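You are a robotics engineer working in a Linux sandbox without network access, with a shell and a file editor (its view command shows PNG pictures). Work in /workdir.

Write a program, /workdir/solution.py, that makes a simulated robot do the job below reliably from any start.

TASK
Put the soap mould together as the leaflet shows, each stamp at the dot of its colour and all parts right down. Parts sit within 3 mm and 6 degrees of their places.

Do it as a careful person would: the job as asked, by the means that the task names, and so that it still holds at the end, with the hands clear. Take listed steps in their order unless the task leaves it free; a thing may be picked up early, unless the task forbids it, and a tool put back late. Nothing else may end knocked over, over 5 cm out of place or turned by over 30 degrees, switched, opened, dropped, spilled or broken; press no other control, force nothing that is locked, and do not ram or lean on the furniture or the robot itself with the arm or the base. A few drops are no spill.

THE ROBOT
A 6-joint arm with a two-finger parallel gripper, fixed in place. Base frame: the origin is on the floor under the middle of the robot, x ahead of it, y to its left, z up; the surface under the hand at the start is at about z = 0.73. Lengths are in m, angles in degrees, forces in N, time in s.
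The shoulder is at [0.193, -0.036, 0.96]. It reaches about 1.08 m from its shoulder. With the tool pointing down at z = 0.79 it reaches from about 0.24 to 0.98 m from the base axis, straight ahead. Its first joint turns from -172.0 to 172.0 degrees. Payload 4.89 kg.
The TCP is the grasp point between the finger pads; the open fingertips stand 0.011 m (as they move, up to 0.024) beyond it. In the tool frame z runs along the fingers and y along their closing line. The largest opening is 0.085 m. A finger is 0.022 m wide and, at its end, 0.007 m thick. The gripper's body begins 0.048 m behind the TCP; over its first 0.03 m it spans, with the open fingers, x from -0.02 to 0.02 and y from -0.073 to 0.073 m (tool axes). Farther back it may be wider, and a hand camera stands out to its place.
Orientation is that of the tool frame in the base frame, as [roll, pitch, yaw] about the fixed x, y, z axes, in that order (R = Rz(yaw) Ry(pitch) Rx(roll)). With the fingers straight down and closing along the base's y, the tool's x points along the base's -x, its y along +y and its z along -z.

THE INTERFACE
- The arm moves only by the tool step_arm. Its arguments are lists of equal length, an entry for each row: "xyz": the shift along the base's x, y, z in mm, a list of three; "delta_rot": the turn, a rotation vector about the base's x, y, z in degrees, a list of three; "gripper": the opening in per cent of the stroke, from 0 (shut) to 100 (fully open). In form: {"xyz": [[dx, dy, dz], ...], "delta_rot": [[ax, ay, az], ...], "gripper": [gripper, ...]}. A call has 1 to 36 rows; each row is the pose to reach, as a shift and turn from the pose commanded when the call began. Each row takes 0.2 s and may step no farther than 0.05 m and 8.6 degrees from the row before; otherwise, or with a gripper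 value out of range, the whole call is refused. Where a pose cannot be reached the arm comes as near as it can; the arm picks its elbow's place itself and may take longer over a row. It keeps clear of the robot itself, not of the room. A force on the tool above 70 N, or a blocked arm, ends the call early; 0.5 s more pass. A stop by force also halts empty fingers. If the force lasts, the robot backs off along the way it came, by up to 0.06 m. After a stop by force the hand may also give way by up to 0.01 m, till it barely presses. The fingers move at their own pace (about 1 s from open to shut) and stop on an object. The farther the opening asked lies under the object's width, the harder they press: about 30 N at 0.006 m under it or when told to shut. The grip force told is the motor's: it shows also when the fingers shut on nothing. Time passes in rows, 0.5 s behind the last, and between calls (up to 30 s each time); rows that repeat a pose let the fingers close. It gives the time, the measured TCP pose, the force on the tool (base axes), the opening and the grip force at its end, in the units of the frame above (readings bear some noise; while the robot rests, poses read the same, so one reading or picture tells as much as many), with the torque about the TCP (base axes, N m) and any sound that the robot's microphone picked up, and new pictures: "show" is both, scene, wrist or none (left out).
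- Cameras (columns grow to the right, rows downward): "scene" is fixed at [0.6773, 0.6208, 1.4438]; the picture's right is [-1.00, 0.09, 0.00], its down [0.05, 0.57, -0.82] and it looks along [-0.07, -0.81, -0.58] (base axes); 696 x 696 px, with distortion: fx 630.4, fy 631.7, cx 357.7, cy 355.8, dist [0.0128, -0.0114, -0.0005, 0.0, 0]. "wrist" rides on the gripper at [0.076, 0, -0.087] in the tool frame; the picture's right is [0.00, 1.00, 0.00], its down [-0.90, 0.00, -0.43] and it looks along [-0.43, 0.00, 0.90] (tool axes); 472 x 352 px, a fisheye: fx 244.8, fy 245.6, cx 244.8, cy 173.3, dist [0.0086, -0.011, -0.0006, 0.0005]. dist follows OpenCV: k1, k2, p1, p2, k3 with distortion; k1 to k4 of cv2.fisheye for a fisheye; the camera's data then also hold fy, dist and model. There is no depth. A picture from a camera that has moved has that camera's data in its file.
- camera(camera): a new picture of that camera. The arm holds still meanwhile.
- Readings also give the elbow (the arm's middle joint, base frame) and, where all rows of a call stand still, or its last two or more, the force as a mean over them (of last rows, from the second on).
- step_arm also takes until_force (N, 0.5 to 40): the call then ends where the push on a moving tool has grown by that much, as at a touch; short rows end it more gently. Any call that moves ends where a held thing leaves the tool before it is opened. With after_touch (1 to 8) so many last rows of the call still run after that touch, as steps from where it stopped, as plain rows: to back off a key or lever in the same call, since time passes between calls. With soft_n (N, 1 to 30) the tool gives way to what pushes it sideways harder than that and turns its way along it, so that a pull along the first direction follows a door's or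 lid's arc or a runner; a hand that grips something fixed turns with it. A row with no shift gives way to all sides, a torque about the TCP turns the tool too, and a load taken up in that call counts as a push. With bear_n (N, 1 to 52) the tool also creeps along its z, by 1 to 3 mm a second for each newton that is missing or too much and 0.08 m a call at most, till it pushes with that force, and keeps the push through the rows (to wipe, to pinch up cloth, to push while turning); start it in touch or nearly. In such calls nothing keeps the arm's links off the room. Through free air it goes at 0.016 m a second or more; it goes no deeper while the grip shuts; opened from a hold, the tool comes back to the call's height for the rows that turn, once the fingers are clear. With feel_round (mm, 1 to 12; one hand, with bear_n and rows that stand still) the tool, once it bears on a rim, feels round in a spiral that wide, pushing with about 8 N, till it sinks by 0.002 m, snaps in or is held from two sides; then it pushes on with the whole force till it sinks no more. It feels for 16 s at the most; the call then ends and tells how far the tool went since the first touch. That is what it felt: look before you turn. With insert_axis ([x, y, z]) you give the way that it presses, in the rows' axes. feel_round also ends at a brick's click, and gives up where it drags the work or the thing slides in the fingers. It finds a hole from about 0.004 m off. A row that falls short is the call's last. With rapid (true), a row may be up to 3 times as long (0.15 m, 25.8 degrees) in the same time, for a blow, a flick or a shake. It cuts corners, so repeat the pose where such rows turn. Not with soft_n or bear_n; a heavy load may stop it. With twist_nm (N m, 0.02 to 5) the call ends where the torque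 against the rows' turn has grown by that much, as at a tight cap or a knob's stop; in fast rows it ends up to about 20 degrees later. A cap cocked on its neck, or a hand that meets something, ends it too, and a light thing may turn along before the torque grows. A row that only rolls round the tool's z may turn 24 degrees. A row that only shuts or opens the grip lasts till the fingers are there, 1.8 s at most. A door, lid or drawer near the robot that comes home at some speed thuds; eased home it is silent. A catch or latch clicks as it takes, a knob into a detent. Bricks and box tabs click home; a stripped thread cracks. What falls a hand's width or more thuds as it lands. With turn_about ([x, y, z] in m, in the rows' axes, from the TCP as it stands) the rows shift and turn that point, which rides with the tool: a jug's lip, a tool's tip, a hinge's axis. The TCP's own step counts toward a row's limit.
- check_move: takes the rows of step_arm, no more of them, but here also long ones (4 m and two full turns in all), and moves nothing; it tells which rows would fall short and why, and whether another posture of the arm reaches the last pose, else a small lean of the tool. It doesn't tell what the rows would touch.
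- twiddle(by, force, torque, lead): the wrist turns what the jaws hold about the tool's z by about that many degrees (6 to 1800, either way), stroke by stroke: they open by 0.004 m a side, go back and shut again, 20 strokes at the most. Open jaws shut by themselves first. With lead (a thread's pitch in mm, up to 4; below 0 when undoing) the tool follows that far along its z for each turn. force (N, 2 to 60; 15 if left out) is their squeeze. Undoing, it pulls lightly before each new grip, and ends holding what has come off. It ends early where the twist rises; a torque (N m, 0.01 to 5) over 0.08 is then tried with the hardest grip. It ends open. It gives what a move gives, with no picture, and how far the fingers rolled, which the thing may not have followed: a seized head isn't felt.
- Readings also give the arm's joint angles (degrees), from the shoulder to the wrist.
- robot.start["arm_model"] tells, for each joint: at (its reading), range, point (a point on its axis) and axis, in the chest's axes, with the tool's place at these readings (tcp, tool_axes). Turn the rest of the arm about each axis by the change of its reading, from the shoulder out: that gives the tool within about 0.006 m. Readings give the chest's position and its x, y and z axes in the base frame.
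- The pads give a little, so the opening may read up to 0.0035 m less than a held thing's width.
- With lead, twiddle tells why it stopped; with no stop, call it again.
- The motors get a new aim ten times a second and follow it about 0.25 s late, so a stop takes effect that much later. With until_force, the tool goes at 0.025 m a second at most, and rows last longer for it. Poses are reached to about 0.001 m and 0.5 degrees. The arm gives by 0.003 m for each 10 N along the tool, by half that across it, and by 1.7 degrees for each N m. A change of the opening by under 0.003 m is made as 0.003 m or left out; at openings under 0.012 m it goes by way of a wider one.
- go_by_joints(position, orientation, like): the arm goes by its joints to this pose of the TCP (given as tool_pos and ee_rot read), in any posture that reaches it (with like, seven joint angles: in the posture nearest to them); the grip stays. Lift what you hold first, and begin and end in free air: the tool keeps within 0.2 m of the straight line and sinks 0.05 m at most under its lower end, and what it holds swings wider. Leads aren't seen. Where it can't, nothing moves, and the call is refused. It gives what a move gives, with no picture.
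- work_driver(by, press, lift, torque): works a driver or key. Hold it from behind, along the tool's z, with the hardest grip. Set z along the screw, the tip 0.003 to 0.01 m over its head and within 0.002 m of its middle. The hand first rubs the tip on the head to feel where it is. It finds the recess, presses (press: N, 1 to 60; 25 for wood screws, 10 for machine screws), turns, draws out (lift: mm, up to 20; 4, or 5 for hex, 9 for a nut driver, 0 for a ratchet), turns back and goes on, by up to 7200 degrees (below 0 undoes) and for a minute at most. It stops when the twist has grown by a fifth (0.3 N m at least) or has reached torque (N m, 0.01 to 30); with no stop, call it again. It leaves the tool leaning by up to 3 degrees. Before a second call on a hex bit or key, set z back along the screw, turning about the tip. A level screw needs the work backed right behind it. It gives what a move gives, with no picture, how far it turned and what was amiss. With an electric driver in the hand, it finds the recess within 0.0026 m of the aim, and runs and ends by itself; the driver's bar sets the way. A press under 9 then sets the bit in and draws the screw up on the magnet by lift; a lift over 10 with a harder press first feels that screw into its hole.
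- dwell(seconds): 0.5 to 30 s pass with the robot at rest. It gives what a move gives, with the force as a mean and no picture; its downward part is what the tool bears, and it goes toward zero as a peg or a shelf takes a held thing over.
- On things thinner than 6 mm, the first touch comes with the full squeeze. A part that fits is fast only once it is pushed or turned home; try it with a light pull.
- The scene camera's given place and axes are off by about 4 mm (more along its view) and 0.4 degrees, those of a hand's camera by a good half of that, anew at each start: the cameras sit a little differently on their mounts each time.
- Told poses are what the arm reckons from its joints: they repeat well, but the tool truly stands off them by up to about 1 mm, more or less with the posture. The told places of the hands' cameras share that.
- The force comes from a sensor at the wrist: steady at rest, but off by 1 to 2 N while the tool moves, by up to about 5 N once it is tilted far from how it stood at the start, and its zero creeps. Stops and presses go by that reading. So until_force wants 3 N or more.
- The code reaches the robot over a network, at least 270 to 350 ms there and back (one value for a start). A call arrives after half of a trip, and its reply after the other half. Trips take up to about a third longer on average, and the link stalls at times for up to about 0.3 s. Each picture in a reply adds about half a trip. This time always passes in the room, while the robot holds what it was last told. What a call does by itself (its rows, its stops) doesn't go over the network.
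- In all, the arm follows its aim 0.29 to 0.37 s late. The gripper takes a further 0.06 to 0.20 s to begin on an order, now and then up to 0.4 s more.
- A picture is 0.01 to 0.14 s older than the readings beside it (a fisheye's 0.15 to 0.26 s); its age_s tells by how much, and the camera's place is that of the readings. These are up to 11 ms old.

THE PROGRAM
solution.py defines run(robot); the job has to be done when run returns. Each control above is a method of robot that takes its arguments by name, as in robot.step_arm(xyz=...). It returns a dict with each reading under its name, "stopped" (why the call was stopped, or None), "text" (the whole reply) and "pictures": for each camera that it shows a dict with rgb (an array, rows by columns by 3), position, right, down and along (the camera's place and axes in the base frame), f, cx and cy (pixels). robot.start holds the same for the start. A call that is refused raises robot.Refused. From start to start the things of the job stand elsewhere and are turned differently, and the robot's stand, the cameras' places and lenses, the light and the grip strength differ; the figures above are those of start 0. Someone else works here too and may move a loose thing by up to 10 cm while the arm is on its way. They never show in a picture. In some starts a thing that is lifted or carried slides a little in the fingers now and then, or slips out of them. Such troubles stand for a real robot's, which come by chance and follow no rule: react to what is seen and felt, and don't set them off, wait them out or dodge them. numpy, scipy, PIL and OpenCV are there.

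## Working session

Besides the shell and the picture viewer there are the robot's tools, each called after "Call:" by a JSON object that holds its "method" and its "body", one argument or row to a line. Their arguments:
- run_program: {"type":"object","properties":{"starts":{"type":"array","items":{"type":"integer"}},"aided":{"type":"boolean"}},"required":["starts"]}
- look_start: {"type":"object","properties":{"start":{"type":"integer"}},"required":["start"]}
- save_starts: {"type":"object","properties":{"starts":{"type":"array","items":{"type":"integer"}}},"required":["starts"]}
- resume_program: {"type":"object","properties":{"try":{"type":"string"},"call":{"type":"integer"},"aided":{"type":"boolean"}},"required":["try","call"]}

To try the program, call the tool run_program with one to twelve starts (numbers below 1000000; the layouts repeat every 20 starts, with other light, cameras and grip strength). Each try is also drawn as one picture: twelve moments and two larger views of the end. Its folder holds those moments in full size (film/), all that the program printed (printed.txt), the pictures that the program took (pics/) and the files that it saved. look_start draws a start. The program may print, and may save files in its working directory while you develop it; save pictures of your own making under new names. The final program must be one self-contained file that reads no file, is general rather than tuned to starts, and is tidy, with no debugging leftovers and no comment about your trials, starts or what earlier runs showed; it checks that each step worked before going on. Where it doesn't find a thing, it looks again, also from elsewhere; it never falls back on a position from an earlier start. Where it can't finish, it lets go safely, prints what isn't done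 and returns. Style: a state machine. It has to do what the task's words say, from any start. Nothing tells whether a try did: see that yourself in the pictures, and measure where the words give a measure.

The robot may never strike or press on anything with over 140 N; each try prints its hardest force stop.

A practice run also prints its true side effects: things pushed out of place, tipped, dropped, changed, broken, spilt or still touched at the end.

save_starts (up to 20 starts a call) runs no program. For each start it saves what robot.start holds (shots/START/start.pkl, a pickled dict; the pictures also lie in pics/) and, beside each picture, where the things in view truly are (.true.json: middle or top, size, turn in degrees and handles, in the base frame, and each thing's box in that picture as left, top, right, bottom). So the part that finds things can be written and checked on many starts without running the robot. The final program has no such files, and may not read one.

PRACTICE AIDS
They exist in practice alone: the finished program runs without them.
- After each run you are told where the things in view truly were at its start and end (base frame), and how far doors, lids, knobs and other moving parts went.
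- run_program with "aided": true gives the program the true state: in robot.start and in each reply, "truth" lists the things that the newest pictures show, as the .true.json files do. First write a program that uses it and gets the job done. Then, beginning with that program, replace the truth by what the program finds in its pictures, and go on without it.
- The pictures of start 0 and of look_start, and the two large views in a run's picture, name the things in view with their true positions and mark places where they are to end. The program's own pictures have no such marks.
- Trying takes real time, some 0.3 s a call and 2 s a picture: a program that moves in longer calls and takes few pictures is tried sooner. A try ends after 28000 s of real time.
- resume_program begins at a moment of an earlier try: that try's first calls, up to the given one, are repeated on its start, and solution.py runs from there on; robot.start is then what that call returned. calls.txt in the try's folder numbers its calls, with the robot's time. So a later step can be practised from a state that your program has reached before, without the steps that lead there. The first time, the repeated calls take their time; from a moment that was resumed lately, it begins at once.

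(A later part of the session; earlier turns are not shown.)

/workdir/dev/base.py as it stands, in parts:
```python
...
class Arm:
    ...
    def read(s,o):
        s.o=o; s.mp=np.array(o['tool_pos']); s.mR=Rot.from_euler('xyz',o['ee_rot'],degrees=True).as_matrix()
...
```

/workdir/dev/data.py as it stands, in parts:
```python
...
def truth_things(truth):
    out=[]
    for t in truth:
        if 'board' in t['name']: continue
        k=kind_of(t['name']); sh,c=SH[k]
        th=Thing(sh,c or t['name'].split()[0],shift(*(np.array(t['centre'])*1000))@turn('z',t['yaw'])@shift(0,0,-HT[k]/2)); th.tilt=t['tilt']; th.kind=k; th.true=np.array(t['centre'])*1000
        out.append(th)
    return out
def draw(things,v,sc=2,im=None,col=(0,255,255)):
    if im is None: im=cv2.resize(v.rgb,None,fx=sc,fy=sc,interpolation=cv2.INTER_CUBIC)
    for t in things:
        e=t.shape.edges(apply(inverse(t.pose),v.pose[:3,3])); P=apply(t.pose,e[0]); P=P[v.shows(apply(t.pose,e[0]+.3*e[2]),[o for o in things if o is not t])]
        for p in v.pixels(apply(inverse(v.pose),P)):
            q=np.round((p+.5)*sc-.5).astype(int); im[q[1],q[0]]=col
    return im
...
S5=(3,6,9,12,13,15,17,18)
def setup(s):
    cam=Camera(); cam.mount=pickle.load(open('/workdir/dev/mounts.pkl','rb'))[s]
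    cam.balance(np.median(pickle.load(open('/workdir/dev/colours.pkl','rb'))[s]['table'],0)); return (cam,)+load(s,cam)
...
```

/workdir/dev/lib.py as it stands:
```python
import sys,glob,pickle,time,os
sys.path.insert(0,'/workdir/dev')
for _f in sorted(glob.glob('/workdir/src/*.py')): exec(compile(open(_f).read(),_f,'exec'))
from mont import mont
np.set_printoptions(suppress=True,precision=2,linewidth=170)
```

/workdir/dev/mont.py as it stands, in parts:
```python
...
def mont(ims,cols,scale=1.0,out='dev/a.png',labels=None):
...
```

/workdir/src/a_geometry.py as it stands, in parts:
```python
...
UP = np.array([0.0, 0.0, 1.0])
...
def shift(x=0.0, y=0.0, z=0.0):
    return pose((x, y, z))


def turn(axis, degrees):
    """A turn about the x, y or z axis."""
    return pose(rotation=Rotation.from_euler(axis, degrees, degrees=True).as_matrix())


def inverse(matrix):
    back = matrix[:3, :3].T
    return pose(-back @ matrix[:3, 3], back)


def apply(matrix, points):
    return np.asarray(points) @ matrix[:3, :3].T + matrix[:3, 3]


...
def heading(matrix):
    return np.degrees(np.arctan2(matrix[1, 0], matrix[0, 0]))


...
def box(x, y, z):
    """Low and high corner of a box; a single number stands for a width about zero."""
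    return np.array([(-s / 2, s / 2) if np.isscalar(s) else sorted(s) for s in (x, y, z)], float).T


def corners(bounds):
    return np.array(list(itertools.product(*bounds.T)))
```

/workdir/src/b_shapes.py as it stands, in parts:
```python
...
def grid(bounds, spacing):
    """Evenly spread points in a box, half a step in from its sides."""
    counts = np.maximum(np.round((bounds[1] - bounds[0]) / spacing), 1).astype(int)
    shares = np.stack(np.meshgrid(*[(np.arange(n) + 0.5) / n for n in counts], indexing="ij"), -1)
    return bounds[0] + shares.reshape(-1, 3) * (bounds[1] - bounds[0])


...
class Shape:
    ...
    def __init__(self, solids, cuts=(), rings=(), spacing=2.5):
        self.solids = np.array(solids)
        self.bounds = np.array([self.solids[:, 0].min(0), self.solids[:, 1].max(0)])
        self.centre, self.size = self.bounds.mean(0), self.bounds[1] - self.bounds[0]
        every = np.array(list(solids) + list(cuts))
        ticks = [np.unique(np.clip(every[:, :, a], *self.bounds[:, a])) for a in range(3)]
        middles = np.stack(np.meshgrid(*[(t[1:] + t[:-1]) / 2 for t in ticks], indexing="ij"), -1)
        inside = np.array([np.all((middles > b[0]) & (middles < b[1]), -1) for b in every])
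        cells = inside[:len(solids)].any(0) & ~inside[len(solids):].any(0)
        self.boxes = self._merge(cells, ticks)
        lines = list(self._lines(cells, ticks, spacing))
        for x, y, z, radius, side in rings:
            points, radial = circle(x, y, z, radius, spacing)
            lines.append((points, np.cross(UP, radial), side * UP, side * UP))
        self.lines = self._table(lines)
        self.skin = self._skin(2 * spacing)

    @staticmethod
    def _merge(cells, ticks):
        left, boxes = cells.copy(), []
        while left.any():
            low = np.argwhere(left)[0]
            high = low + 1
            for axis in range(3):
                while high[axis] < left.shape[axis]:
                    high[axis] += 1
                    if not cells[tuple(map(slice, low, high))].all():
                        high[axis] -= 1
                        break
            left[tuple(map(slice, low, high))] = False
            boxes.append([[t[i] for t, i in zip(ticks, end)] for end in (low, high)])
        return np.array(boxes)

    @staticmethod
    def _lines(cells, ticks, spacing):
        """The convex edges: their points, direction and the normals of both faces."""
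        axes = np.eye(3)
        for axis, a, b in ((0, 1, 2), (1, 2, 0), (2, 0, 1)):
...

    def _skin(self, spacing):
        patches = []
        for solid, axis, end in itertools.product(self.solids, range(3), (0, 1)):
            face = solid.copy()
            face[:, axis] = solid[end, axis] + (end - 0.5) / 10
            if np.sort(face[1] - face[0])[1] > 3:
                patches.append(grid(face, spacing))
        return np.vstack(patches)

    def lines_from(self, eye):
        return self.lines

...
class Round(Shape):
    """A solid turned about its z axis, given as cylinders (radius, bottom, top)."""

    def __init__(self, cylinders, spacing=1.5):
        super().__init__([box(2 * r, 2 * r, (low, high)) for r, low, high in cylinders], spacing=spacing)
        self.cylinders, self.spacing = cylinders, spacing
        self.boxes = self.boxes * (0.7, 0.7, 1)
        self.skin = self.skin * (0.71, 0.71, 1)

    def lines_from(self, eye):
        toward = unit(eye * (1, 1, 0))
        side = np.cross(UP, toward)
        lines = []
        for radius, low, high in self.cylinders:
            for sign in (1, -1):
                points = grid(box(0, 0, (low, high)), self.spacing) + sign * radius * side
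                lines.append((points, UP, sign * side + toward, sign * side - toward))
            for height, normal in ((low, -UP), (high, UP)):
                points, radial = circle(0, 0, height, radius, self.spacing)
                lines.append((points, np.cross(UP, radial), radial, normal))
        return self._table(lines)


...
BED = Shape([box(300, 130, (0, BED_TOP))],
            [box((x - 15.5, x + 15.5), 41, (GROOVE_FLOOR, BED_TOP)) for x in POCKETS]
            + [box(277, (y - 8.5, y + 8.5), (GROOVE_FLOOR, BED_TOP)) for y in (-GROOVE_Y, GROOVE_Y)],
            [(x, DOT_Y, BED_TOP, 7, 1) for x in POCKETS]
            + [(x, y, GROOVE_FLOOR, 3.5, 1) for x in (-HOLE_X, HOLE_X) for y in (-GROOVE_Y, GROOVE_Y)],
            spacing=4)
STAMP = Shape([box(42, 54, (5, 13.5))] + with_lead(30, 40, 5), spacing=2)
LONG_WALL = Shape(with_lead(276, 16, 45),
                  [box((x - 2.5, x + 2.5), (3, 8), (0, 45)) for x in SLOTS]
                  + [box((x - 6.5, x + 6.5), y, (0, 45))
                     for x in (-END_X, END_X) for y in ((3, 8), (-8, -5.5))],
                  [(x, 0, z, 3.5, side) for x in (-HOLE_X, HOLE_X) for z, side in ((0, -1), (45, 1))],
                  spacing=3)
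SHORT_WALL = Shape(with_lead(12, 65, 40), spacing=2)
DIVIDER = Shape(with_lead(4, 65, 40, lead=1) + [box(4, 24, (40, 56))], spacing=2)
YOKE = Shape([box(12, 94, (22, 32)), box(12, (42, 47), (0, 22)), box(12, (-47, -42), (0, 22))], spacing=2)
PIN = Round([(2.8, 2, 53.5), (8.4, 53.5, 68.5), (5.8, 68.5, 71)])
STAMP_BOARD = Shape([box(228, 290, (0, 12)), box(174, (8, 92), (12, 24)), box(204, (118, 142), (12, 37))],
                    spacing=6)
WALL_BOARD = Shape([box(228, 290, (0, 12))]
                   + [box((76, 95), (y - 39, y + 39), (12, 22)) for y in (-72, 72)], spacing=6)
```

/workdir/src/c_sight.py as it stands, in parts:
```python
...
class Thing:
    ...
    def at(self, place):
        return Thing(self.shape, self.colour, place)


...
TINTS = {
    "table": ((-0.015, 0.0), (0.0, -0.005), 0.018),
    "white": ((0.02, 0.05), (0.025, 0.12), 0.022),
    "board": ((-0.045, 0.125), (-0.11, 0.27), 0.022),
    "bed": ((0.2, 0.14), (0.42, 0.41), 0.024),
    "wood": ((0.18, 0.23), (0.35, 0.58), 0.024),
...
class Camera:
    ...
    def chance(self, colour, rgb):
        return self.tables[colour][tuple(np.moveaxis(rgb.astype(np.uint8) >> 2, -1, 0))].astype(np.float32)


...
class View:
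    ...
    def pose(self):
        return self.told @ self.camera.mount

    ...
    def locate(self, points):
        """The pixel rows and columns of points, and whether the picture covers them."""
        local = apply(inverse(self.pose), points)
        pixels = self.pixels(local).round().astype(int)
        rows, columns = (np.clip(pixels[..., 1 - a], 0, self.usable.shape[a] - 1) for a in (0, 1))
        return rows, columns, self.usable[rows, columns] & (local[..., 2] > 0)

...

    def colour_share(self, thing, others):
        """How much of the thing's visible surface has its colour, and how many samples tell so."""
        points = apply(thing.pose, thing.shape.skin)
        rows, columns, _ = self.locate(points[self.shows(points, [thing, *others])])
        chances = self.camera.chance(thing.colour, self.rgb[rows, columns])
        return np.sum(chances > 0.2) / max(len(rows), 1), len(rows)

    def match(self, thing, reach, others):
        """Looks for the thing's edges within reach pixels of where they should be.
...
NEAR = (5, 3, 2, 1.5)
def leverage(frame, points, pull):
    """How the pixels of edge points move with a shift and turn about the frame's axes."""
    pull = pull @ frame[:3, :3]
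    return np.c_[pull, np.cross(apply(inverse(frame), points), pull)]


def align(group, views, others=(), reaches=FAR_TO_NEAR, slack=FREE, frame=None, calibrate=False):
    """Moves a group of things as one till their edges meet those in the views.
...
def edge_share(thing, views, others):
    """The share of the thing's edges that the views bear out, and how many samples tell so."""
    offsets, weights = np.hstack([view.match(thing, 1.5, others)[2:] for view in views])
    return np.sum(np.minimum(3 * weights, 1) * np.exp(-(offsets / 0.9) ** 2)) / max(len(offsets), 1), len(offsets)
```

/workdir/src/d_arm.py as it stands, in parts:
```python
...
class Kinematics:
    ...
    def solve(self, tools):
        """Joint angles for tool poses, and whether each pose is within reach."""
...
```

View /workdir/dev/a.png

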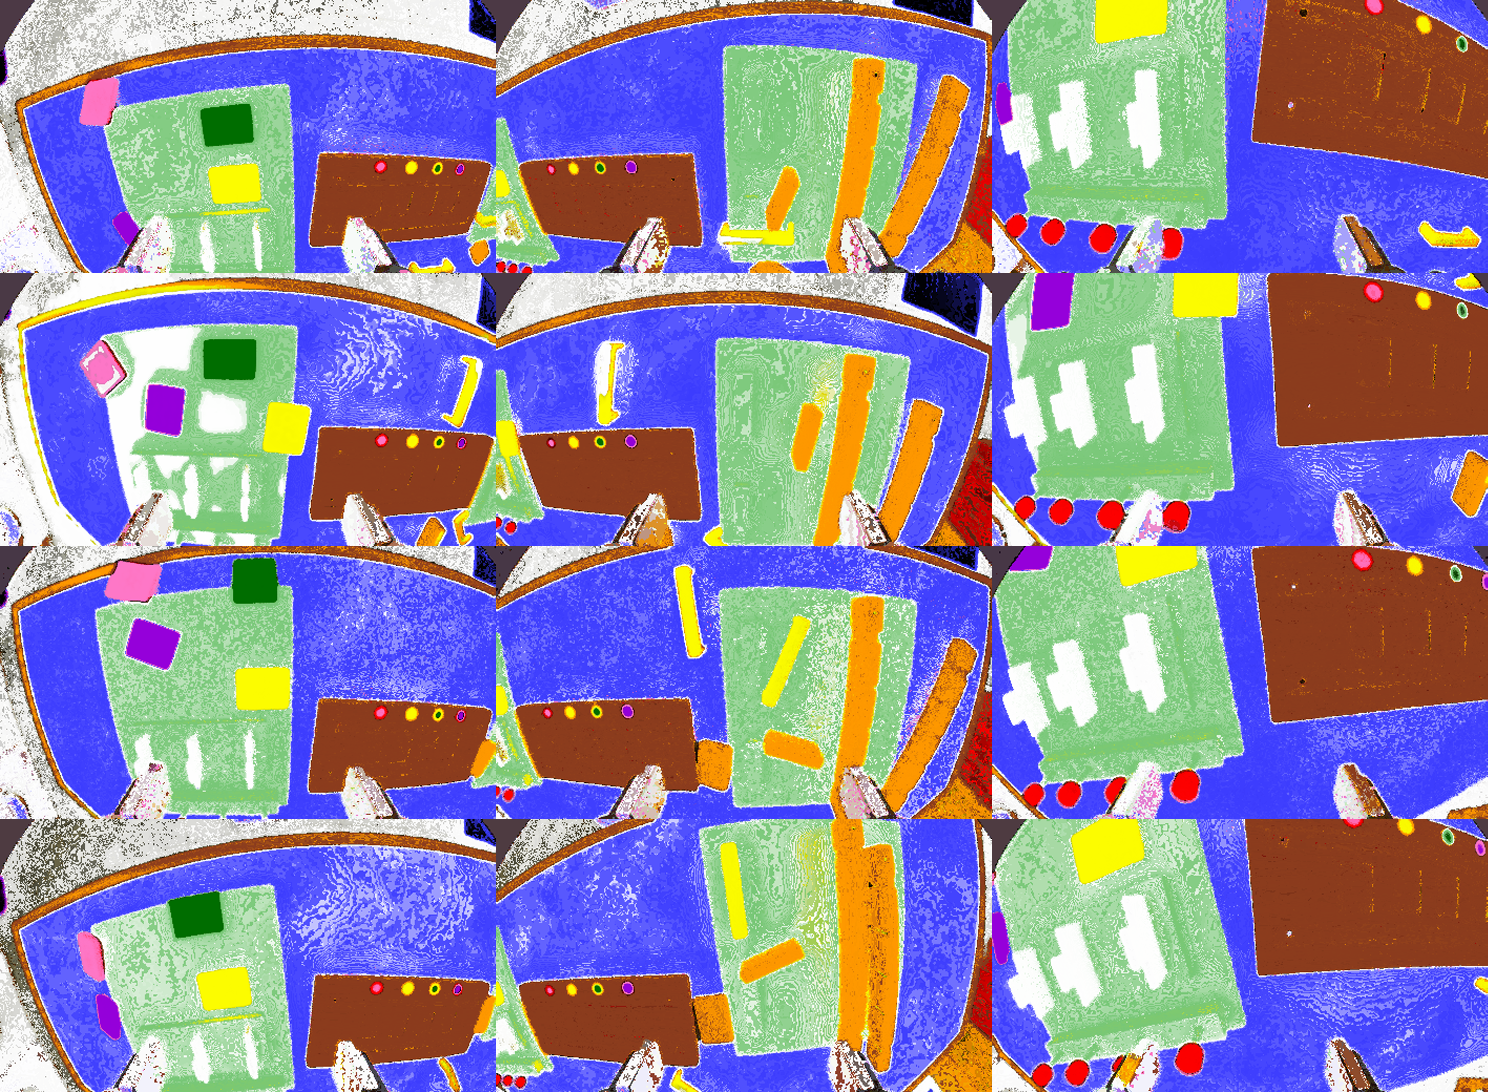

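```bash
cd /workdir && sed -i 's/"white": ((0.02, 0.05), (0.025, 0.12), 0.022)/"white": ((0.025, 0.055), (0.03, 0.12), 0.02)/; s/"board": ((-0.045, 0.125)/"board": ((-0.04, 0.115)/' src/c_sight.py && cat > /tmp/x.py <<'E'
exec(open('/workdir/dev/data.py').read())
ims=[]
for s in (12,13,6,3,15,17):
    cam,st,V=setup(s)
    for t in truth_things(st['truth']):
        if t.tilt>60 and t.kind in('long','short'):
            vs=sorted([v for v in V if v.locate(t.true[None])[2][0]],key=lambda v:np.linalg.norm(v.pose[:3,3]-t.true))[:2]
            for v in vs:
                r,c,_=v.locate(t.true[None]); r=max(r[0],66); im=cv2.getRectSubPix(v.rgb,(130,110),(float(c[0]),float(r)))
                ims.append(im)
            print(s,t.kind,t.tilt,[int(np.linalg.norm(v.pose[:3,3]-t.true)) for v in vs])
mont(ims[:16],4,3)
E
python3 /tmp/x.py
```

```text
12 long 95 [195, 195]
12 short 104 [189, 195]
13 long 90 [199, 200]
6 long 97 [182, 199]
6 short 90 [203, 203]
3 short 90 [201, 202]
15 short 90 [203, 205]
17 short 90 [204, 207]
```

View /workdir/dev/a.png

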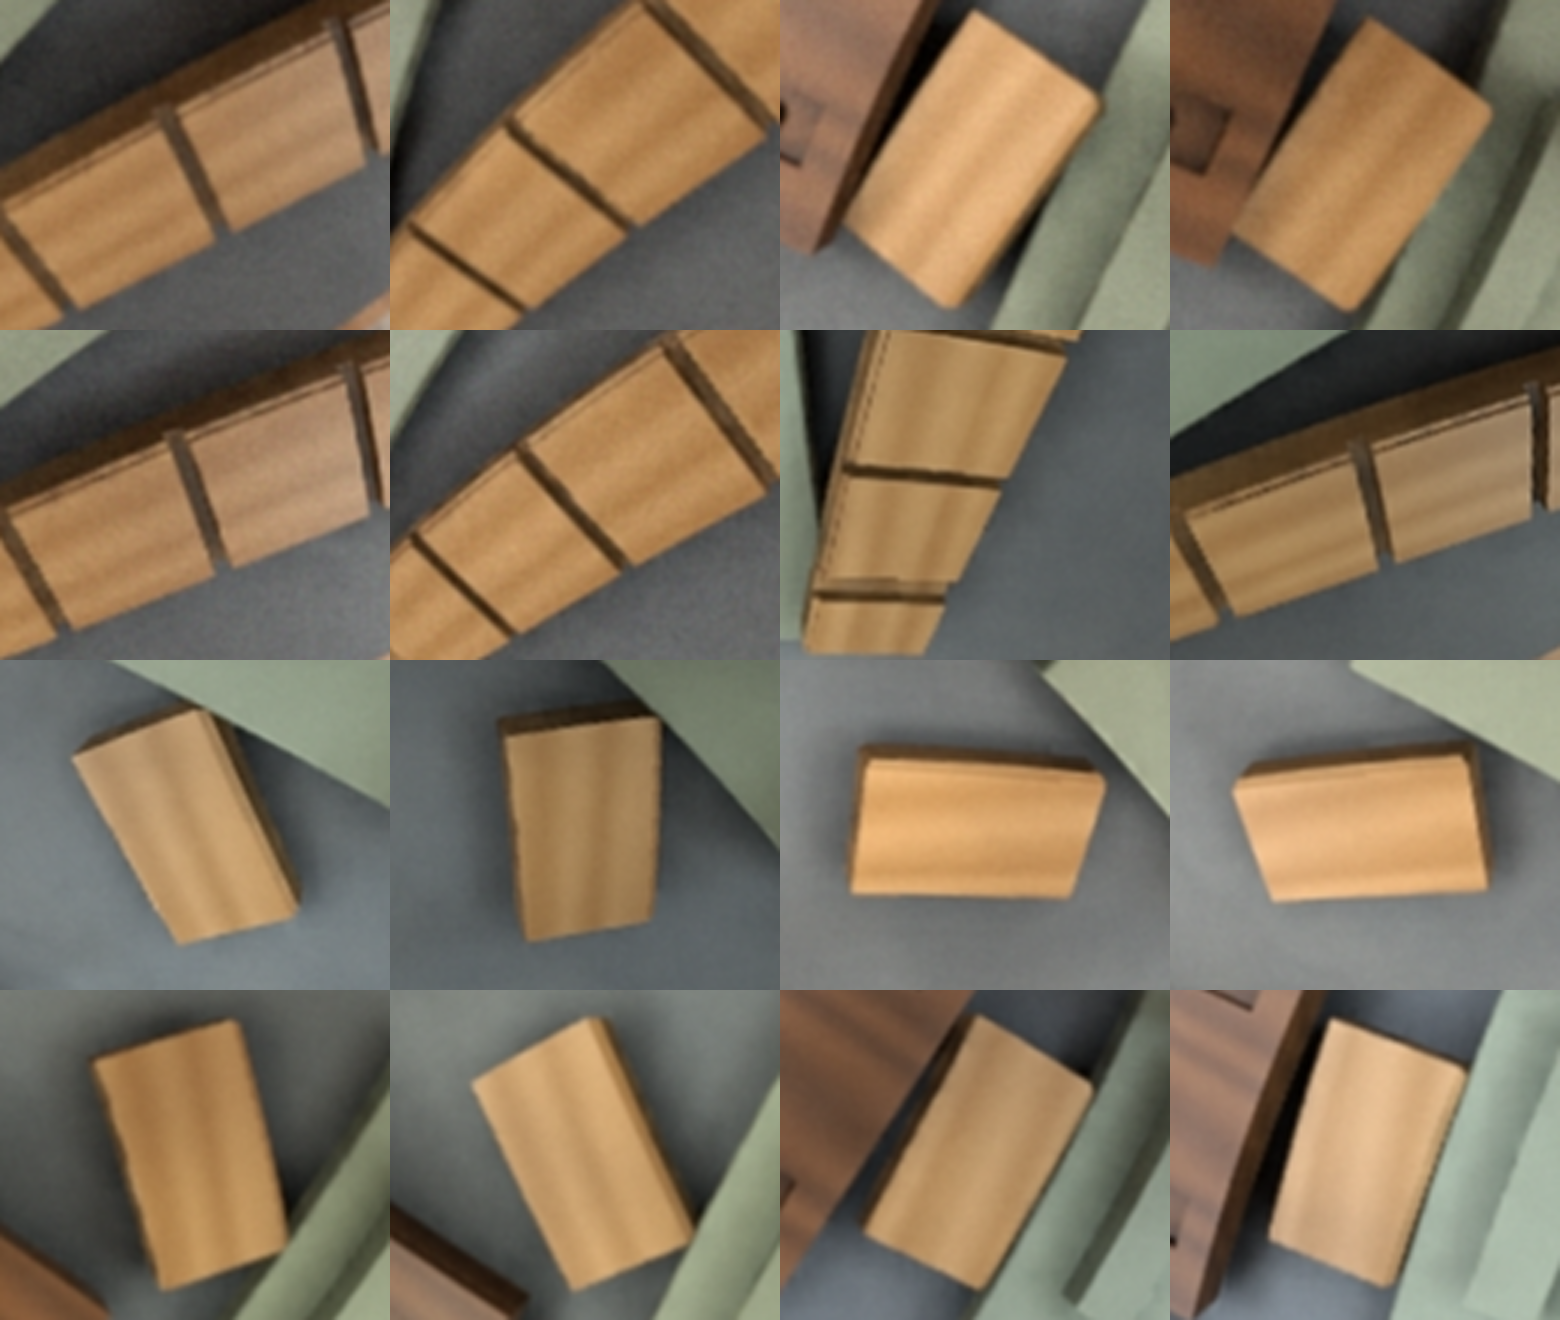

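```bash
cd /workdir
python3 - <<'E'
s=open('src/b_shapes.py').read()
s=s.replace('''        self.skin = self._skin(2 * spacing)
''','''        self.skin, self.halo = (self.surface(self.solids, grow, 2 * spacing) for grow in (0.05, 5))
''')
old=s[s.index('    def _skin(self'):s.index('    def lines_from(self, eye):\n        return self.lines')]
s=s.replace(old,'''    @staticmethod
    def surface(solids, grow, spacing):
        """Points on the outside of boxes that have grown by so much."""
        grown, patches = solids + [[-grow], [grow]], []
        for solid, axis, end in itertools.product(grown, range(3), (0, 1)):
            face = solid.copy()
            face[:, axis] = solid[end, axis]
            if np.sort(face[1] - face[0])[1] > 3:
                patches.append(grid(face, spacing))
        points = np.vstack(patches)[:, None]
        return points[~np.all((points > grown[:, 0] + 0.01) & (points < grown[:, 1] - 0.01), 2).any(1), 0]

''')
s=s.replace('''    """A solid turned about its z axis, given as cylinders (radius, bottom, top)."""''','''    """Cylinders (radius, bottom, top) about the z axis; the first is bare metal, the rest is coloured."""''')
s=s.replace('''        self.skin = self.skin * (0.71, 0.71, 1)
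''','''        self.skin, self.halo = (self.surface(self.solids[1:] * (0.71, 0.71, 1), grow, 2 * spacing)
                                for grow in (0.05, 7))
''')
open('src/b_shapes.py','w').write(s)
E
cat > src/e_kit.py <<'E'


# ---------------------------------------------------------------- the kit

TABLE_Z = 730.0
STAND, ON_END, ON_SIDE = np.eye(4), turn("y", 90), turn("x", 90)


def about(point, rotation):
    return shift(*point) @ rotation @ shift(*-np.array(point, float))


@dataclass
class Kind:
    """A kind of thing: the ways it may lie, and the turns that leave it looking nearly the same."""
    name: str
    rests: tuple
    twins: tuple = ()


KINDS = {
    BED: Kind("mould bed", (STAND,)),
    STAMP_BOARD: Kind("stamp board", (STAND,)),
    WALL_BOARD: Kind("wall board", (STAND,)),
    STAMP: Kind("stamp", (STAND,), [about((0, 0, 9.25), turn("x", 180))]),
    LONG_WALL: Kind("long wall", (STAND, ON_SIDE), [about((0, 0, 22.5), turn(a, 180)) for a in "xyz"]),
    SHORT_WALL: Kind("short wall", (STAND, ON_END, ON_SIDE), [about((0, 0, 20), turn("x", 180))]),
    DIVIDER: Kind("divider", (STAND, ON_END, ON_SIDE, turn("x", 180))),
    YOKE: Kind("yoke", (STAND, ON_END, ON_SIDE, turn("x", 180))),
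    PIN: Kind("pin", (STAND, ON_SIDE)),
}
STAMP_COLOURS = ("purple", "green", "yellow", "pink")
KIT = [(LONG_WALL, "wood", 2), *((STAMP, colour, 1) for colour in STAMP_COLOURS),
       (SHORT_WALL, "wood", 2), (YOKE, "yellow", 2), (PIN, "red", 4), (DIVIDER, "white", 3)]
E
cat > src/f_find.py <<'E'


# ---------------------------------------------------------------- finding things

def disc(radius):
    return cv2.getStructuringElement(cv2.MORPH_ELLIPSE, (2 * radius + 1, 2 * radius + 1))


def colour_map(view, colours):
    smooth = cv2.GaussianBlur(view.rgb, (0, 0), 0.7)
    return sum(view.camera.chance(colour, smooth) for colour in colours)


def vote(views, maps, points):
    """The mean of the views' maps at the points; a single view counts half."""
    total, count = np.zeros(points.shape[:-1], np.float32), 0
    for view, values in zip(views, maps):
        rows, columns, seen = view.locate(points)
        total += values[rows, columns] * seen
        count = count + seen
    return total / np.maximum(count, min(2, len(views)))


class Plan:
    """A grid of level points round a frame's origin."""

    def __init__(self, frame, length, depth, cell):
        self.frame, self.cell = frame, cell
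        self.low, self.size = np.array([-length / 2, -depth / 2]), (length // cell, depth // cell)
        self.local = grid(box(length, depth, 0), cell).reshape(*self.size, 3)
        self.points = apply(frame, self.local)

    def read(self, values, points):
        cells = ((apply(inverse(self.frame), points)[..., :2] - self.low) // self.cell).astype(int)
        return values[tuple(np.clip(cells[..., a], 0, self.size[a] - 1) for a in (0, 1))]


class Table(Plan):
    """How far each place lies inside the table top, and how far from the tall things behind the bed."""

    def __init__(self, bed, views):
        super().__init__(bed.pose.copy(), 1800, 1200, 6)
        share = vote(views, [colour_map(view, ("table", "board")) for view in views], self.points)
        under_bed = np.all(abs(self.local[..., :2]) < BED.size[:2] / 2 + 12, -1)
        labels, _ = ndimage.label(ndimage.binary_opening(share > 0.45, disc(2)) | under_bed)
        top = np.uint8(labels == labels[under_bed][0])
        top = ndimage.binary_fill_holes(cv2.morphologyEx(top, cv2.MORPH_CLOSE, disc(10)))
        tall = np.logical_or.accumulate(~top & (self.local[..., 1] > 90), 1)
        self.inside = ndimage.distance_transform_edt(top & ~tall) * self.cell
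        self.room = ndimage.distance_transform_edt(~tall) * self.cell


def find_flat(shape, colour, views, plan):
    """The likeliest level places of a big flat thing, as it is and turned half round."""
    points = plan.points + UP * shape.solids[0, 1, 2]
    seen = vote(views, [colour_map(view, (colour,)) for view in views], points)
    span = int(np.linalg.norm(shape.size) / 2 / plan.cell) + 6
    offsets = (np.indices((2 * span + 1,) * 2).transpose(1, 2, 0) - span) * plan.cell
    tries = []
    for yaw in range(0, 180, 4):
        beyond = np.max(abs(offsets @ turn("z", yaw)[:2, :2]) - shape.size[:2] / 2, -1)
        inner, outer = beyond < 0, (beyond > 0) & (beyond < 25)
        score = cv2.filter2D(seen, -1, np.float32(inner / inner.sum() - outer / outer.sum()))
        cell = np.unravel_index(score.argmax(), score.shape)
        tries.append((score[cell], plan.frame @ shift(*plan.local[cell]) @ turn("z", yaw)))
    return max(tries, key=lambda entry: entry[0])


def views_of(thing, views, count=5):
    """The nearest views that show a good part of the thing."""
    points = apply(thing.pose, thing.shape.skin[::7])
    showing = [view for view in views if view.locate(points)[2].mean() > 0.35]
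    return sorted(showing, key=lambda view: np.linalg.norm(view.pose[:3, 3] - thing.centre))[:count]


def credit(thing, views, others):
    """How well the views bear out the thing, from 0 to 1: its edges and its colour both count."""
    if not views:
        return 0.0
    shares, counts = np.array([view.colour_share(thing, others) for view in views]).T
    return edge_share(thing, views, others)[0] * (shares @ counts / max(counts.sum(), 10)) ** 2


def best_twin(thing, views, others):
    """Of the poses that look nearly alike the one that fits best; in doubt the more upright one."""
    twins = [thing.at(thing.pose @ twin) for twin in (STAND, *KINDS[thing.shape].twins)]
    for twin in twins:
        align([twin], views, others, NEAR)
    return max(twins, key=lambda twin: credit(twin, views, others) + 0.04 * twin.pose[2, 2])


class Search:
    """Finds things of known shape where several views agree on their colour."""
    COARSE, FINE, HEIGHT = 6, 2.5, 102

    def __init__(self, views, table, centre=None, radius=np.inf):
        self.views, self.random = views, np.random.default_rng(0)
        wanted = table.inside > 0
        if centre is not None:
            wanted &= np.linalg.norm((table.points - centre)[..., :2], axis=-1) < radius
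        heights = np.arange(self.COARSE / 2, self.HEIGHT, self.COARSE)
        self.wanted = wanted
        self.voxels = np.float32(table.points[wanted][:, None] + heights[:, None] * UP)
        self.ground = [colour_map(view, ("table", "board", "bed")) for view in views]
        self.pixels = []
        for view in views:
            rows, columns, seen = view.locate(self.voxels)
            self.pixels.append(np.int32(np.where(seen, rows * view.rgb.shape[1] + columns, -1)))
        self.count = np.maximum(sum(np.uint8(pixels >= 0) for pixels in self.pixels), 2)

    def _maps(self, colour, known):
        """For each view: positive where the colour is not yet accounted for, negative on the ground."""
        maps = []
        for view, ground in zip(self.views, self.ground):
            taken = np.zeros(ground.shape, np.uint8)
            for thing in known:
                if thing.colour == colour:
                    view.paint(taken, thing)
            maps.append(np.where(cv2.dilate(taken, disc(2)), 0, colour_map(view, (colour,)) - ground))
        return maps

    def _clusters(self, maps):
        """Groups of voxels that most views see in the colour, the weightiest first."""
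        votes = sum(np.append(cv2.dilate(values, disc(1)), 0)[pixels]
                    for values, pixels in zip(maps, self.pixels)) / self.count
        hull = np.zeros((*self.wanted.shape, votes.shape[1]), bool)
        hull[self.wanted] = votes > 0.45
        labels = ndimage.label(hull, np.ones((3, 3, 3)))[0][self.wanted]
        weights = np.bincount(labels.ravel(), np.maximum(votes, 0).ravel() ** 3)[1:]
        return [self.voxels[labels == label + 1] for label in np.argsort(-weights)[:4] if weights[label] > 3]

    def _climb(self, shape, rest, seeds, low, volume):
        """Random search for the pose that puts the shape's skin in the voted volume and its halo outside."""
        middle = shape.skin.mean(0)
        samples = np.float32(np.vstack([self.random.choice(shape.skin, 80), self.random.choice(shape.halo, 60)])
                             - middle)
        radii = np.sqrt(np.sum(shape.size ** 2) - shape.size ** 2) / 2
        centres = self.random.choice(seeds, 2500) + self.random.normal(0, 2, (2500, 3))
        turns = Rotation.from_euler("z", self.random.uniform(0, 7, (2500, 1))).as_matrix() @ rest[:3, :3]
        for spread in (6, 5, 4, 3, 2.5, 2, 1.5, 1, 0.7, 0):
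            lowest = (turns[:, 2] @ (corners(shape.solids[0]) - middle).T).min(1)
            centres[:, 2] = np.maximum(centres[:, 2], TABLE_Z - lowest)
            cells = (samples @ np.float32(turns.mT) + np.float32(centres - low)[:, None]) / self.FINE
            values = volume.take(np.ravel_multi_index(np.int32(cells).T, volume.shape, mode="clip"))
            scores = values[:80].mean(0) - 0.4 * np.maximum(values[80:], 0).mean(0)
            best = np.repeat(np.argsort(-scores)[:30], 10)
            nudge = self.random.normal(0, spread, (300, 6)) * (np.arange(300) % 10 > 0)[:, None]
            centres = centres[best] + nudge[:, :3] * 0.7
            turns = turns[best] @ Rotation.from_rotvec(nudge[:, 3:] / radii).as_matrix()
        return scores.max(), pose(centres[0], turns[0]) @ shift(*-middle)

    def find(self, shape, colour, known):
        """One more thing of this shape and colour besides the known ones, or None."""
        maps = self._maps(colour, known)
        best, best_credit = None, 0.22
        for seeds in self._clusters(maps):
            bounds = np.array([seeds.min(0) - 15, seeds.max(0) + 15], float)
            counts = np.ceil((bounds[1] - bounds[0]) / self.FINE).astype(int)
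            bounds[1] = bounds[0] + counts * self.FINE
            if np.linalg.norm(bounds[1] - bounds[0]) < np.ptp(shape.skin, axis=0).max():
                continue
            points = np.float32(grid(bounds, self.FINE)).reshape(*counts, 3)
            near = [i for i, view in enumerate(self.views) if view.locate(seeds)[2].any()]
            volume = vote([self.views[i] for i in near], [maps[i] for i in near], points)
            guesses = [self._climb(shape, rest, seeds, bounds[0], volume) for rest in KINDS[shape].rests]
            for score, place in guesses:
                thing = Thing(shape, colour, place)
                views = views_of(thing, self.views)
                if score < max(0.1, 0.75 * max(s for s, _ in guesses)) or len(views) < 2:
                    continue
                align([thing], views, known)
                thing = best_twin(thing, views, known)
                worth = credit(thing, views, known)
                fresh = vote(self.views, maps, apply(thing.pose, shape.skin)).mean()
                if DEBUG: print('   ', KINDS[shape].name, colour, len(seeds), round(score, 2), 'credit', round(worth, 2), 'fresh', round(fresh, 2), thing.centre, thing.pose[2, :3], len(views))
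                if worth > best_credit and fresh > 0.25:
                    best, best_credit = thing, worth
            if best_credit > 0.45:
                break
        return best


DEBUG = False
E
python3 - <<'E'
s=open('src/c_sight.py').read()
s=s.replace('''    def colour_share(self''','''    def paint(self, mask, thing):
        """Fills the thing's silhouette in a mask."""
        to_camera = inverse(self.pose) @ thing.pose
        for solid in thing.shape.solids:
            cuts = np.linspace(*solid[:, 0], int((solid[1, 0] - solid[0, 0]) / 40) + 2)
            for span in zip(cuts, cuts[1:]):
                local = apply(to_camera, corners(np.c_[span, solid[:, 1:]]))
                if local[:, 2].min() > 0:
                    cv2.fillConvexPoly(mask, cv2.convexHull(np.int32(self.pixels(local).round())), 1)

    def colour_share(self''',1)
open('src/c_sight.py','w').write(s)
E
cat > dev/t_find.py <<'E'
exec(open('/workdir/dev/data.py').read())
DEBUG='-v' in sys.argv
ims=[]
for s in [int(a) for a in sys.argv[1:] if a.isdigit()] or S5:
    cam,st,V=setup(s); sv=[v for v in V if v.tag in('cal','survey')]
    allt={}
    for v in V:
        for t in truth_things(v.truth): allt[(t.kind,t.colour,tuple(t.true.round(-1)))]=t
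    T=list(allt.values()); bed=[t for t in T if t.kind=='bed'][0]
    t0=time.time(); tab=Table(bed,sv); S=Search(sv,tab); t1=time.time(); known=[bed]; rep=[]
    for shape,colour,n in KIT:
        for i in range(n):
            th=S.find(shape,colour,known)
            if th is None: rep.append(f'{KINDS[shape].name} NONE'); continue
            known.append(th); tr=min([t for t in T if t.shape is shape and t.colour==colour],key=lambda t:np.linalg.norm(t.true-th.centre))
            tilt=np.degrees(np.arccos(np.clip(th.pose[2,2],-1,1))); dy=(heading(th.pose)-heading(tr.pose)+180)%360-180
            if shape is not LONG_WALL: dy=(dy+90)%180-90
            if shape is PIN or tr.tilt>60: dy=0
            d=np.linalg.norm(tr.true-th.centre); dt=min(abs(tilt-tr.tilt),abs(180-tilt-tr.tilt) if tr.tilt>60 else 999)
            if d>2.5 or dt>4 or abs(dy)>3: rep.append(f'{colour} {KINDS[shape].name} d{d:.1f} tilt {tilt:.0f}/{tr.tilt} yaw{dy:.0f} c{credit(th,views_of(th,sv),known[:-1]):.2f}')
    print(s,len(T),'t %.1f %.1f'%(t1-t0,time.time()-t1),rep)
    o=np.stack([vote(sv,[v.rgb[...,k] for v in sv],tab.points) for k in range(3)],-1).astype('u1'); o[tab.room==0,0]=255; o[(tab.inside==0)&(tab.room>0),2]=255
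    ims.append(o.transpose(1,0,2)[::-1][20:-30])
mont(ims,4,1.3)
E
python3 dev/t_find.py
```

```text
3 16 t 0.5 28.8 ['red pin d108.6 tilt 1/0 yaw0 c0.65', 'red pin d63.1 tilt 18/0 yaw0 c0.51', 'white divider d712.9 tilt 59/0 yaw32 c0.37', 'white divider d362.4 tilt 136/0 yaw88 c0.62', 'white divider d261.8 tilt 147/0 yaw35 c0.38']
6 16 t 0.4 19.2 ['red pin d108.1 tilt 0/0 yaw0 c0.59', 'red pin d10.2 tilt 21/0 yaw0 c0.45', 'red pin d56.7 tilt 8/0 yaw0 c0.59', 'red pin d7.7 tilt 15/0 yaw0 c0.49', 'white divider d228.8 tilt 57/0 yaw24 c0.44', 'white divider d225.7 tilt 106/0 yaw-45 c0.45', 'white divider d507.1 tilt 154/0 yaw5 c0.39']
9 16 t 0.4 38.0 ['pink stamp d3.2 tilt 9/0 yaw-1 c0.53', 'red pin d108.6 tilt 1/0 yaw0 c0.64', 'red pin d2.7 tilt 4/0 yaw0 c0.54', 'red pin d55.6 tilt 4/0 yaw0 c0.61', 'white divider d345.3 tilt 134/0 yaw83 c0.63', 'white divider d439.9 tilt 15/0 yaw32 c0.45', 'white divider d505.1 tilt 161/0 yaw-8 c0.52']
12 16 t 0.5 25.8 ['yellow stamp d2.3 tilt 11/0 yaw-0 c0.60', 'pink stamp d1.7 tilt 17/13 yaw1 c0.61', 'red pin d55.8 tilt 1/0 yaw0 c0.46', 'red pin d3.3 tilt 2/0 yaw0 c0.51', 'red pin d110.1 tilt 1/0 yaw0 c0.45', 'red pin d7.9 tilt 15/0 yaw0 c0.37', 'white divider d326.3 tilt 33/0 yaw-79 c0.49', 'white divider d710.9 tilt 91/0 yaw47 c0.65', 'white divider d470.6 tilt 41/0 yaw31 c0.38']
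13 16 t 0.4 29.4 ['red pin d106.0 tilt 4/0 yaw0 c0.62', 'red pin d2.5 tilt 3/0 yaw0 c0.63', 'red pin d11.6 tilt 24/0 yaw0 c0.54', 'red pin d63.2 tilt 21/0 yaw0 c0.37', 'white divider d383.3 tilt 68/0 yaw-62 c0.45', 'white divider d728.7 tilt 174/0 yaw44 c0.57', 'white divider d509.0 tilt 125/0 yaw11 c0.24']
15 16 t 0.5 33.2 ['pink stamp d2.5 tilt 10/0 yaw1 c0.61', 'red pin d104.2 tilt 16/0 yaw0 c0.39', 'red pin d13.4 tilt 29/0 yaw0 c0.56', 'red pin d10.4 tilt 21/0 yaw0 c0.46', 'red pin d61.0 tilt 15/0 yaw0 c0.46', 'white divider d695.9 tilt 25/0 yaw-4 c0.58', 'white divider d352.2 tilt 134/0 yaw86 c0.46']
17 16 t 0.4 17.5 ['long wall NONE', 'long wall NONE', 'red pin d107.5 tilt 1/0 yaw0 c0.42', 'red pin d56.4 tilt 6/0 yaw0 c0.50', 'white divider d424.8 tilt 31/0 yaw88 c0.64', 'white divider d332.4 tilt 134/0 yaw88 c0.62']
18 16 t 0.4 31.9 ['wood long wall d23.4 tilt 105/4 yaw-0 c0.42', 'pink stamp d3.2 tilt 9/0 yaw-1 c0.60', 'wood short wall d276.2 tilt 86/0 yaw-68 c0.47', 'red pin d118.8 tilt 25/0 yaw0 c0.48', 'red pin d5.2 tilt 10/0 yaw0 c0.44', 'red pin d11.9 tilt 25/0 yaw0 c0.36', 'red pin d62.9 tilt 22/0 yaw0 c0.45', 'white divider d363.3 tilt 138/0 yaw88 c0.62', 'white divider d495.7 tilt 19/0 yaw-6 c0.51']
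```

View /workdir/dev/a.png

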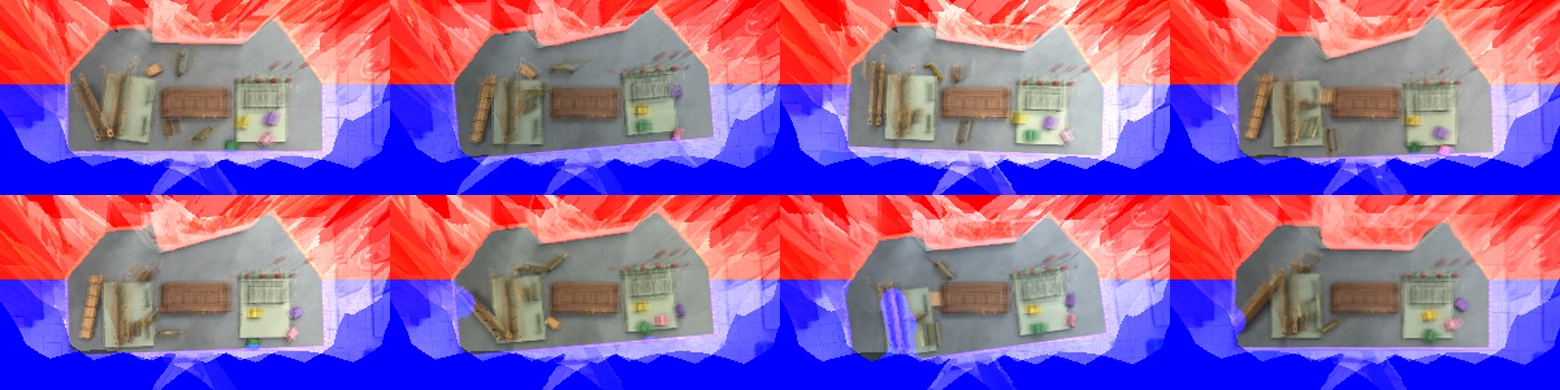

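```bash
cd /workdir && cat >> dev/data.py <<'E'
def dims(items,reach=3,minn=15):
    """items: [(thing, views, others)] sharing a shape; prints corrected ticks."""
    sh=items[0][0].shape; ticks=[(a,t) for a in range(3) for t in np.unique(np.r_[sh.boxes[:,:,a].ravel()])]; A=[];r=[];W=[]
    for n,(th,vs,oth) in enumerate(items):
        for v in vs:
            P,pull,off,w=v.match(th,reach,oth); L=apply(inverse(th.pose),P); pl=pull@th.pose[:3,:3]
            J=np.zeros((len(P),6*len(items))); J[:,6*n:6*n+6]=leverage(th.pose,P,pull)*getattr(th,'free',np.array([1,1,0,0,0,1]))
            A.append(np.c_[np.array([pl[:,a]*(abs(L[:,a]-t)<1e-4) for a,t in ticks]).T.reshape(len(P),len(ticks)),J]); r.append(off); W.append(w)
    A=np.vstack(A); r=np.concatenate(r); W=np.concatenate(W); x=np.zeros(A.shape[1])
    for it in range(12):
        w=W/(1+((r-A@x)/(1.5 if it<4 else .5))**2); x=np.linalg.solve((A.T*w)@A+np.diag([1]*len(ticks)+[.01]*6*len(items)),(A.T*w)@r)
    print('  '.join('%s%g>%.1f(%d)'%('xyz'[a],t,t+d,n) for (a,t),d,n in zip(ticks,x,w@(abs(A)>.05)) if n>minn),'rms %.2f'%np.sqrt(w@(r-A@x)**2/w.sum()))
def all_truth(V):
    allt={}
    for v in V:
        for t in truth_things(v.truth): allt[(t.kind,t.colour,tuple(t.true.round(-1)))]=t
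    return list(allt.values())
E
cat > /tmp/x.py <<'E'
exec(open('/workdir/dev/data.py').read())
I={STAMP_BOARD:[],WALL_BOARD:[]}; ims=[]
for s in S5:
    cam,st,V=setup(s); sv=[v for v in V if v.tag in('cal','survey')]; T=all_truth(V); bed=[t for t in T if t.kind=='bed'][0]; oth=[t for t in T if t.tilt==0]
    for sh,x in ((STAMP_BOARD,330),(WALL_BOARD,-330)):
        t0=time.time(); sc,P=find_flat(sh,'board',sv,Plan(bed.pose@shift(x,0,0),600,720,6))
        if abs((heading(P)+135+180)%360-180)>90: P=P@turn('z',180)
        th=Thing(sh,'board',P); vs=views_of(th,V,12); align([th],vs,oth,slack=LEVEL)
        d=[apply(inverse(th.pose),t.true)[:2].round(0) for t in T if t.kind in('divider','pin')] if x>0 else ''
        print(s,'%.2f'%sc,th.pose[:2,3],'%.1f'%heading(th.pose),'%.2f'%credit(th,vs,oth),*d); I[sh].append((th,vs,oth))
        if s==3: ims+=[draw([th],v)[:480] for v in vs[:2]]
for sh in I: dims(I[sh],3.9)
mont(ims,2,.8)
E
python3 /tmp/x.py
```

```text
3 0.55 [ 498.55 -512.17] -135.0 0.48 [-65.  50.] [ 0. 50.] [65. 50.] [-81. 130.] [-27. 130.]
3 0.49 [937.62 -91.49] -142.8 0.46
6 0.56 [ 499.29 -512.57] -135.0 0.49 [-64.  50.] [ 1. 50.] [66. 50.] [-81. 130.] [-27. 130.]
6 0.53 [929.92 -91.2 ] -140.6 0.49
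9 0.52 [ 463.9  -548.79] -135.1 0.40 [-65.  48.] [-1. 49.] [64. 49.] [-81. 129.] [-27. 129.]
9 0.56 [ 889.87 -127.03] -135.1 0.57
12 0.59 [ 427.35 -654.25] -135.1 0.39 [-66.  50.] [-1. 50.] [64. 50.] [-82. 129.] [-28. 130.]
12 0.48 [ 874.27 -239.12] -135.0 0.39
13 0.63 [ 459.37 -493.53] -136.5 0.45 [-65.  49.] [ 0. 47.] [65. 48.] [-81. 128.] [-27. 128.]
13 0.50 [888.1  -41.67] -135.3 0.44
15 0.50 [ 463.58 -548.48] -135.0 0.47 [-65.  49.] [-1. 49.] [64. 49.] [-81. 129.] [-27. 129.]
15 0.42 [ 890.86 -126.93] -135.1 0.40
17 0.50 [ 322.34 -547.55] -135.1 0.44 [-65.  49.] [ 0. 50.] [66. 50.] [-81. 129.] [-27. 130.]
17 0.33 [ 749.62 -111.7 ] -136.2 0.38
18 0.58 [ 533.59 -547.67] -135.1 0.48 [-65.  50.] [-0. 50.] [65. 50.] [-81. 131.] [-27. 131.]
18 0.45 [ 961.91 -127.66] -135.1 0.42
x-114>-114.4(1696)  x-102>-100.0(257)  x-87>-85.0(509)  x87>85.0(302)  x102>100.1(235)  x114>114.3(1580)  y-145>-143.3(181)  y8>7.8(1388)  y92>89.7(1425)  y118>116.6(1741)  y142>141.3(720)  y145>147.9(57)  z0>5.6(503)  z12>11.7(2764)  z24>25.7(2725)  z37>36.8(2348) rms 0.35
x-114>-114.2(1686)  x76>75.5(1003)  x95>94.9(995)  x114>114.7(2198)  y-145>-144.5(821)  y-111>-109.8(65)  y-33>-30.6(48)  y33>30.5(162)  y111>109.8(133)  y145>144.6(1483)  z0>3.9(439)  z12>11.4(5314)  z22>23.5(1877) rms 0.31
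```

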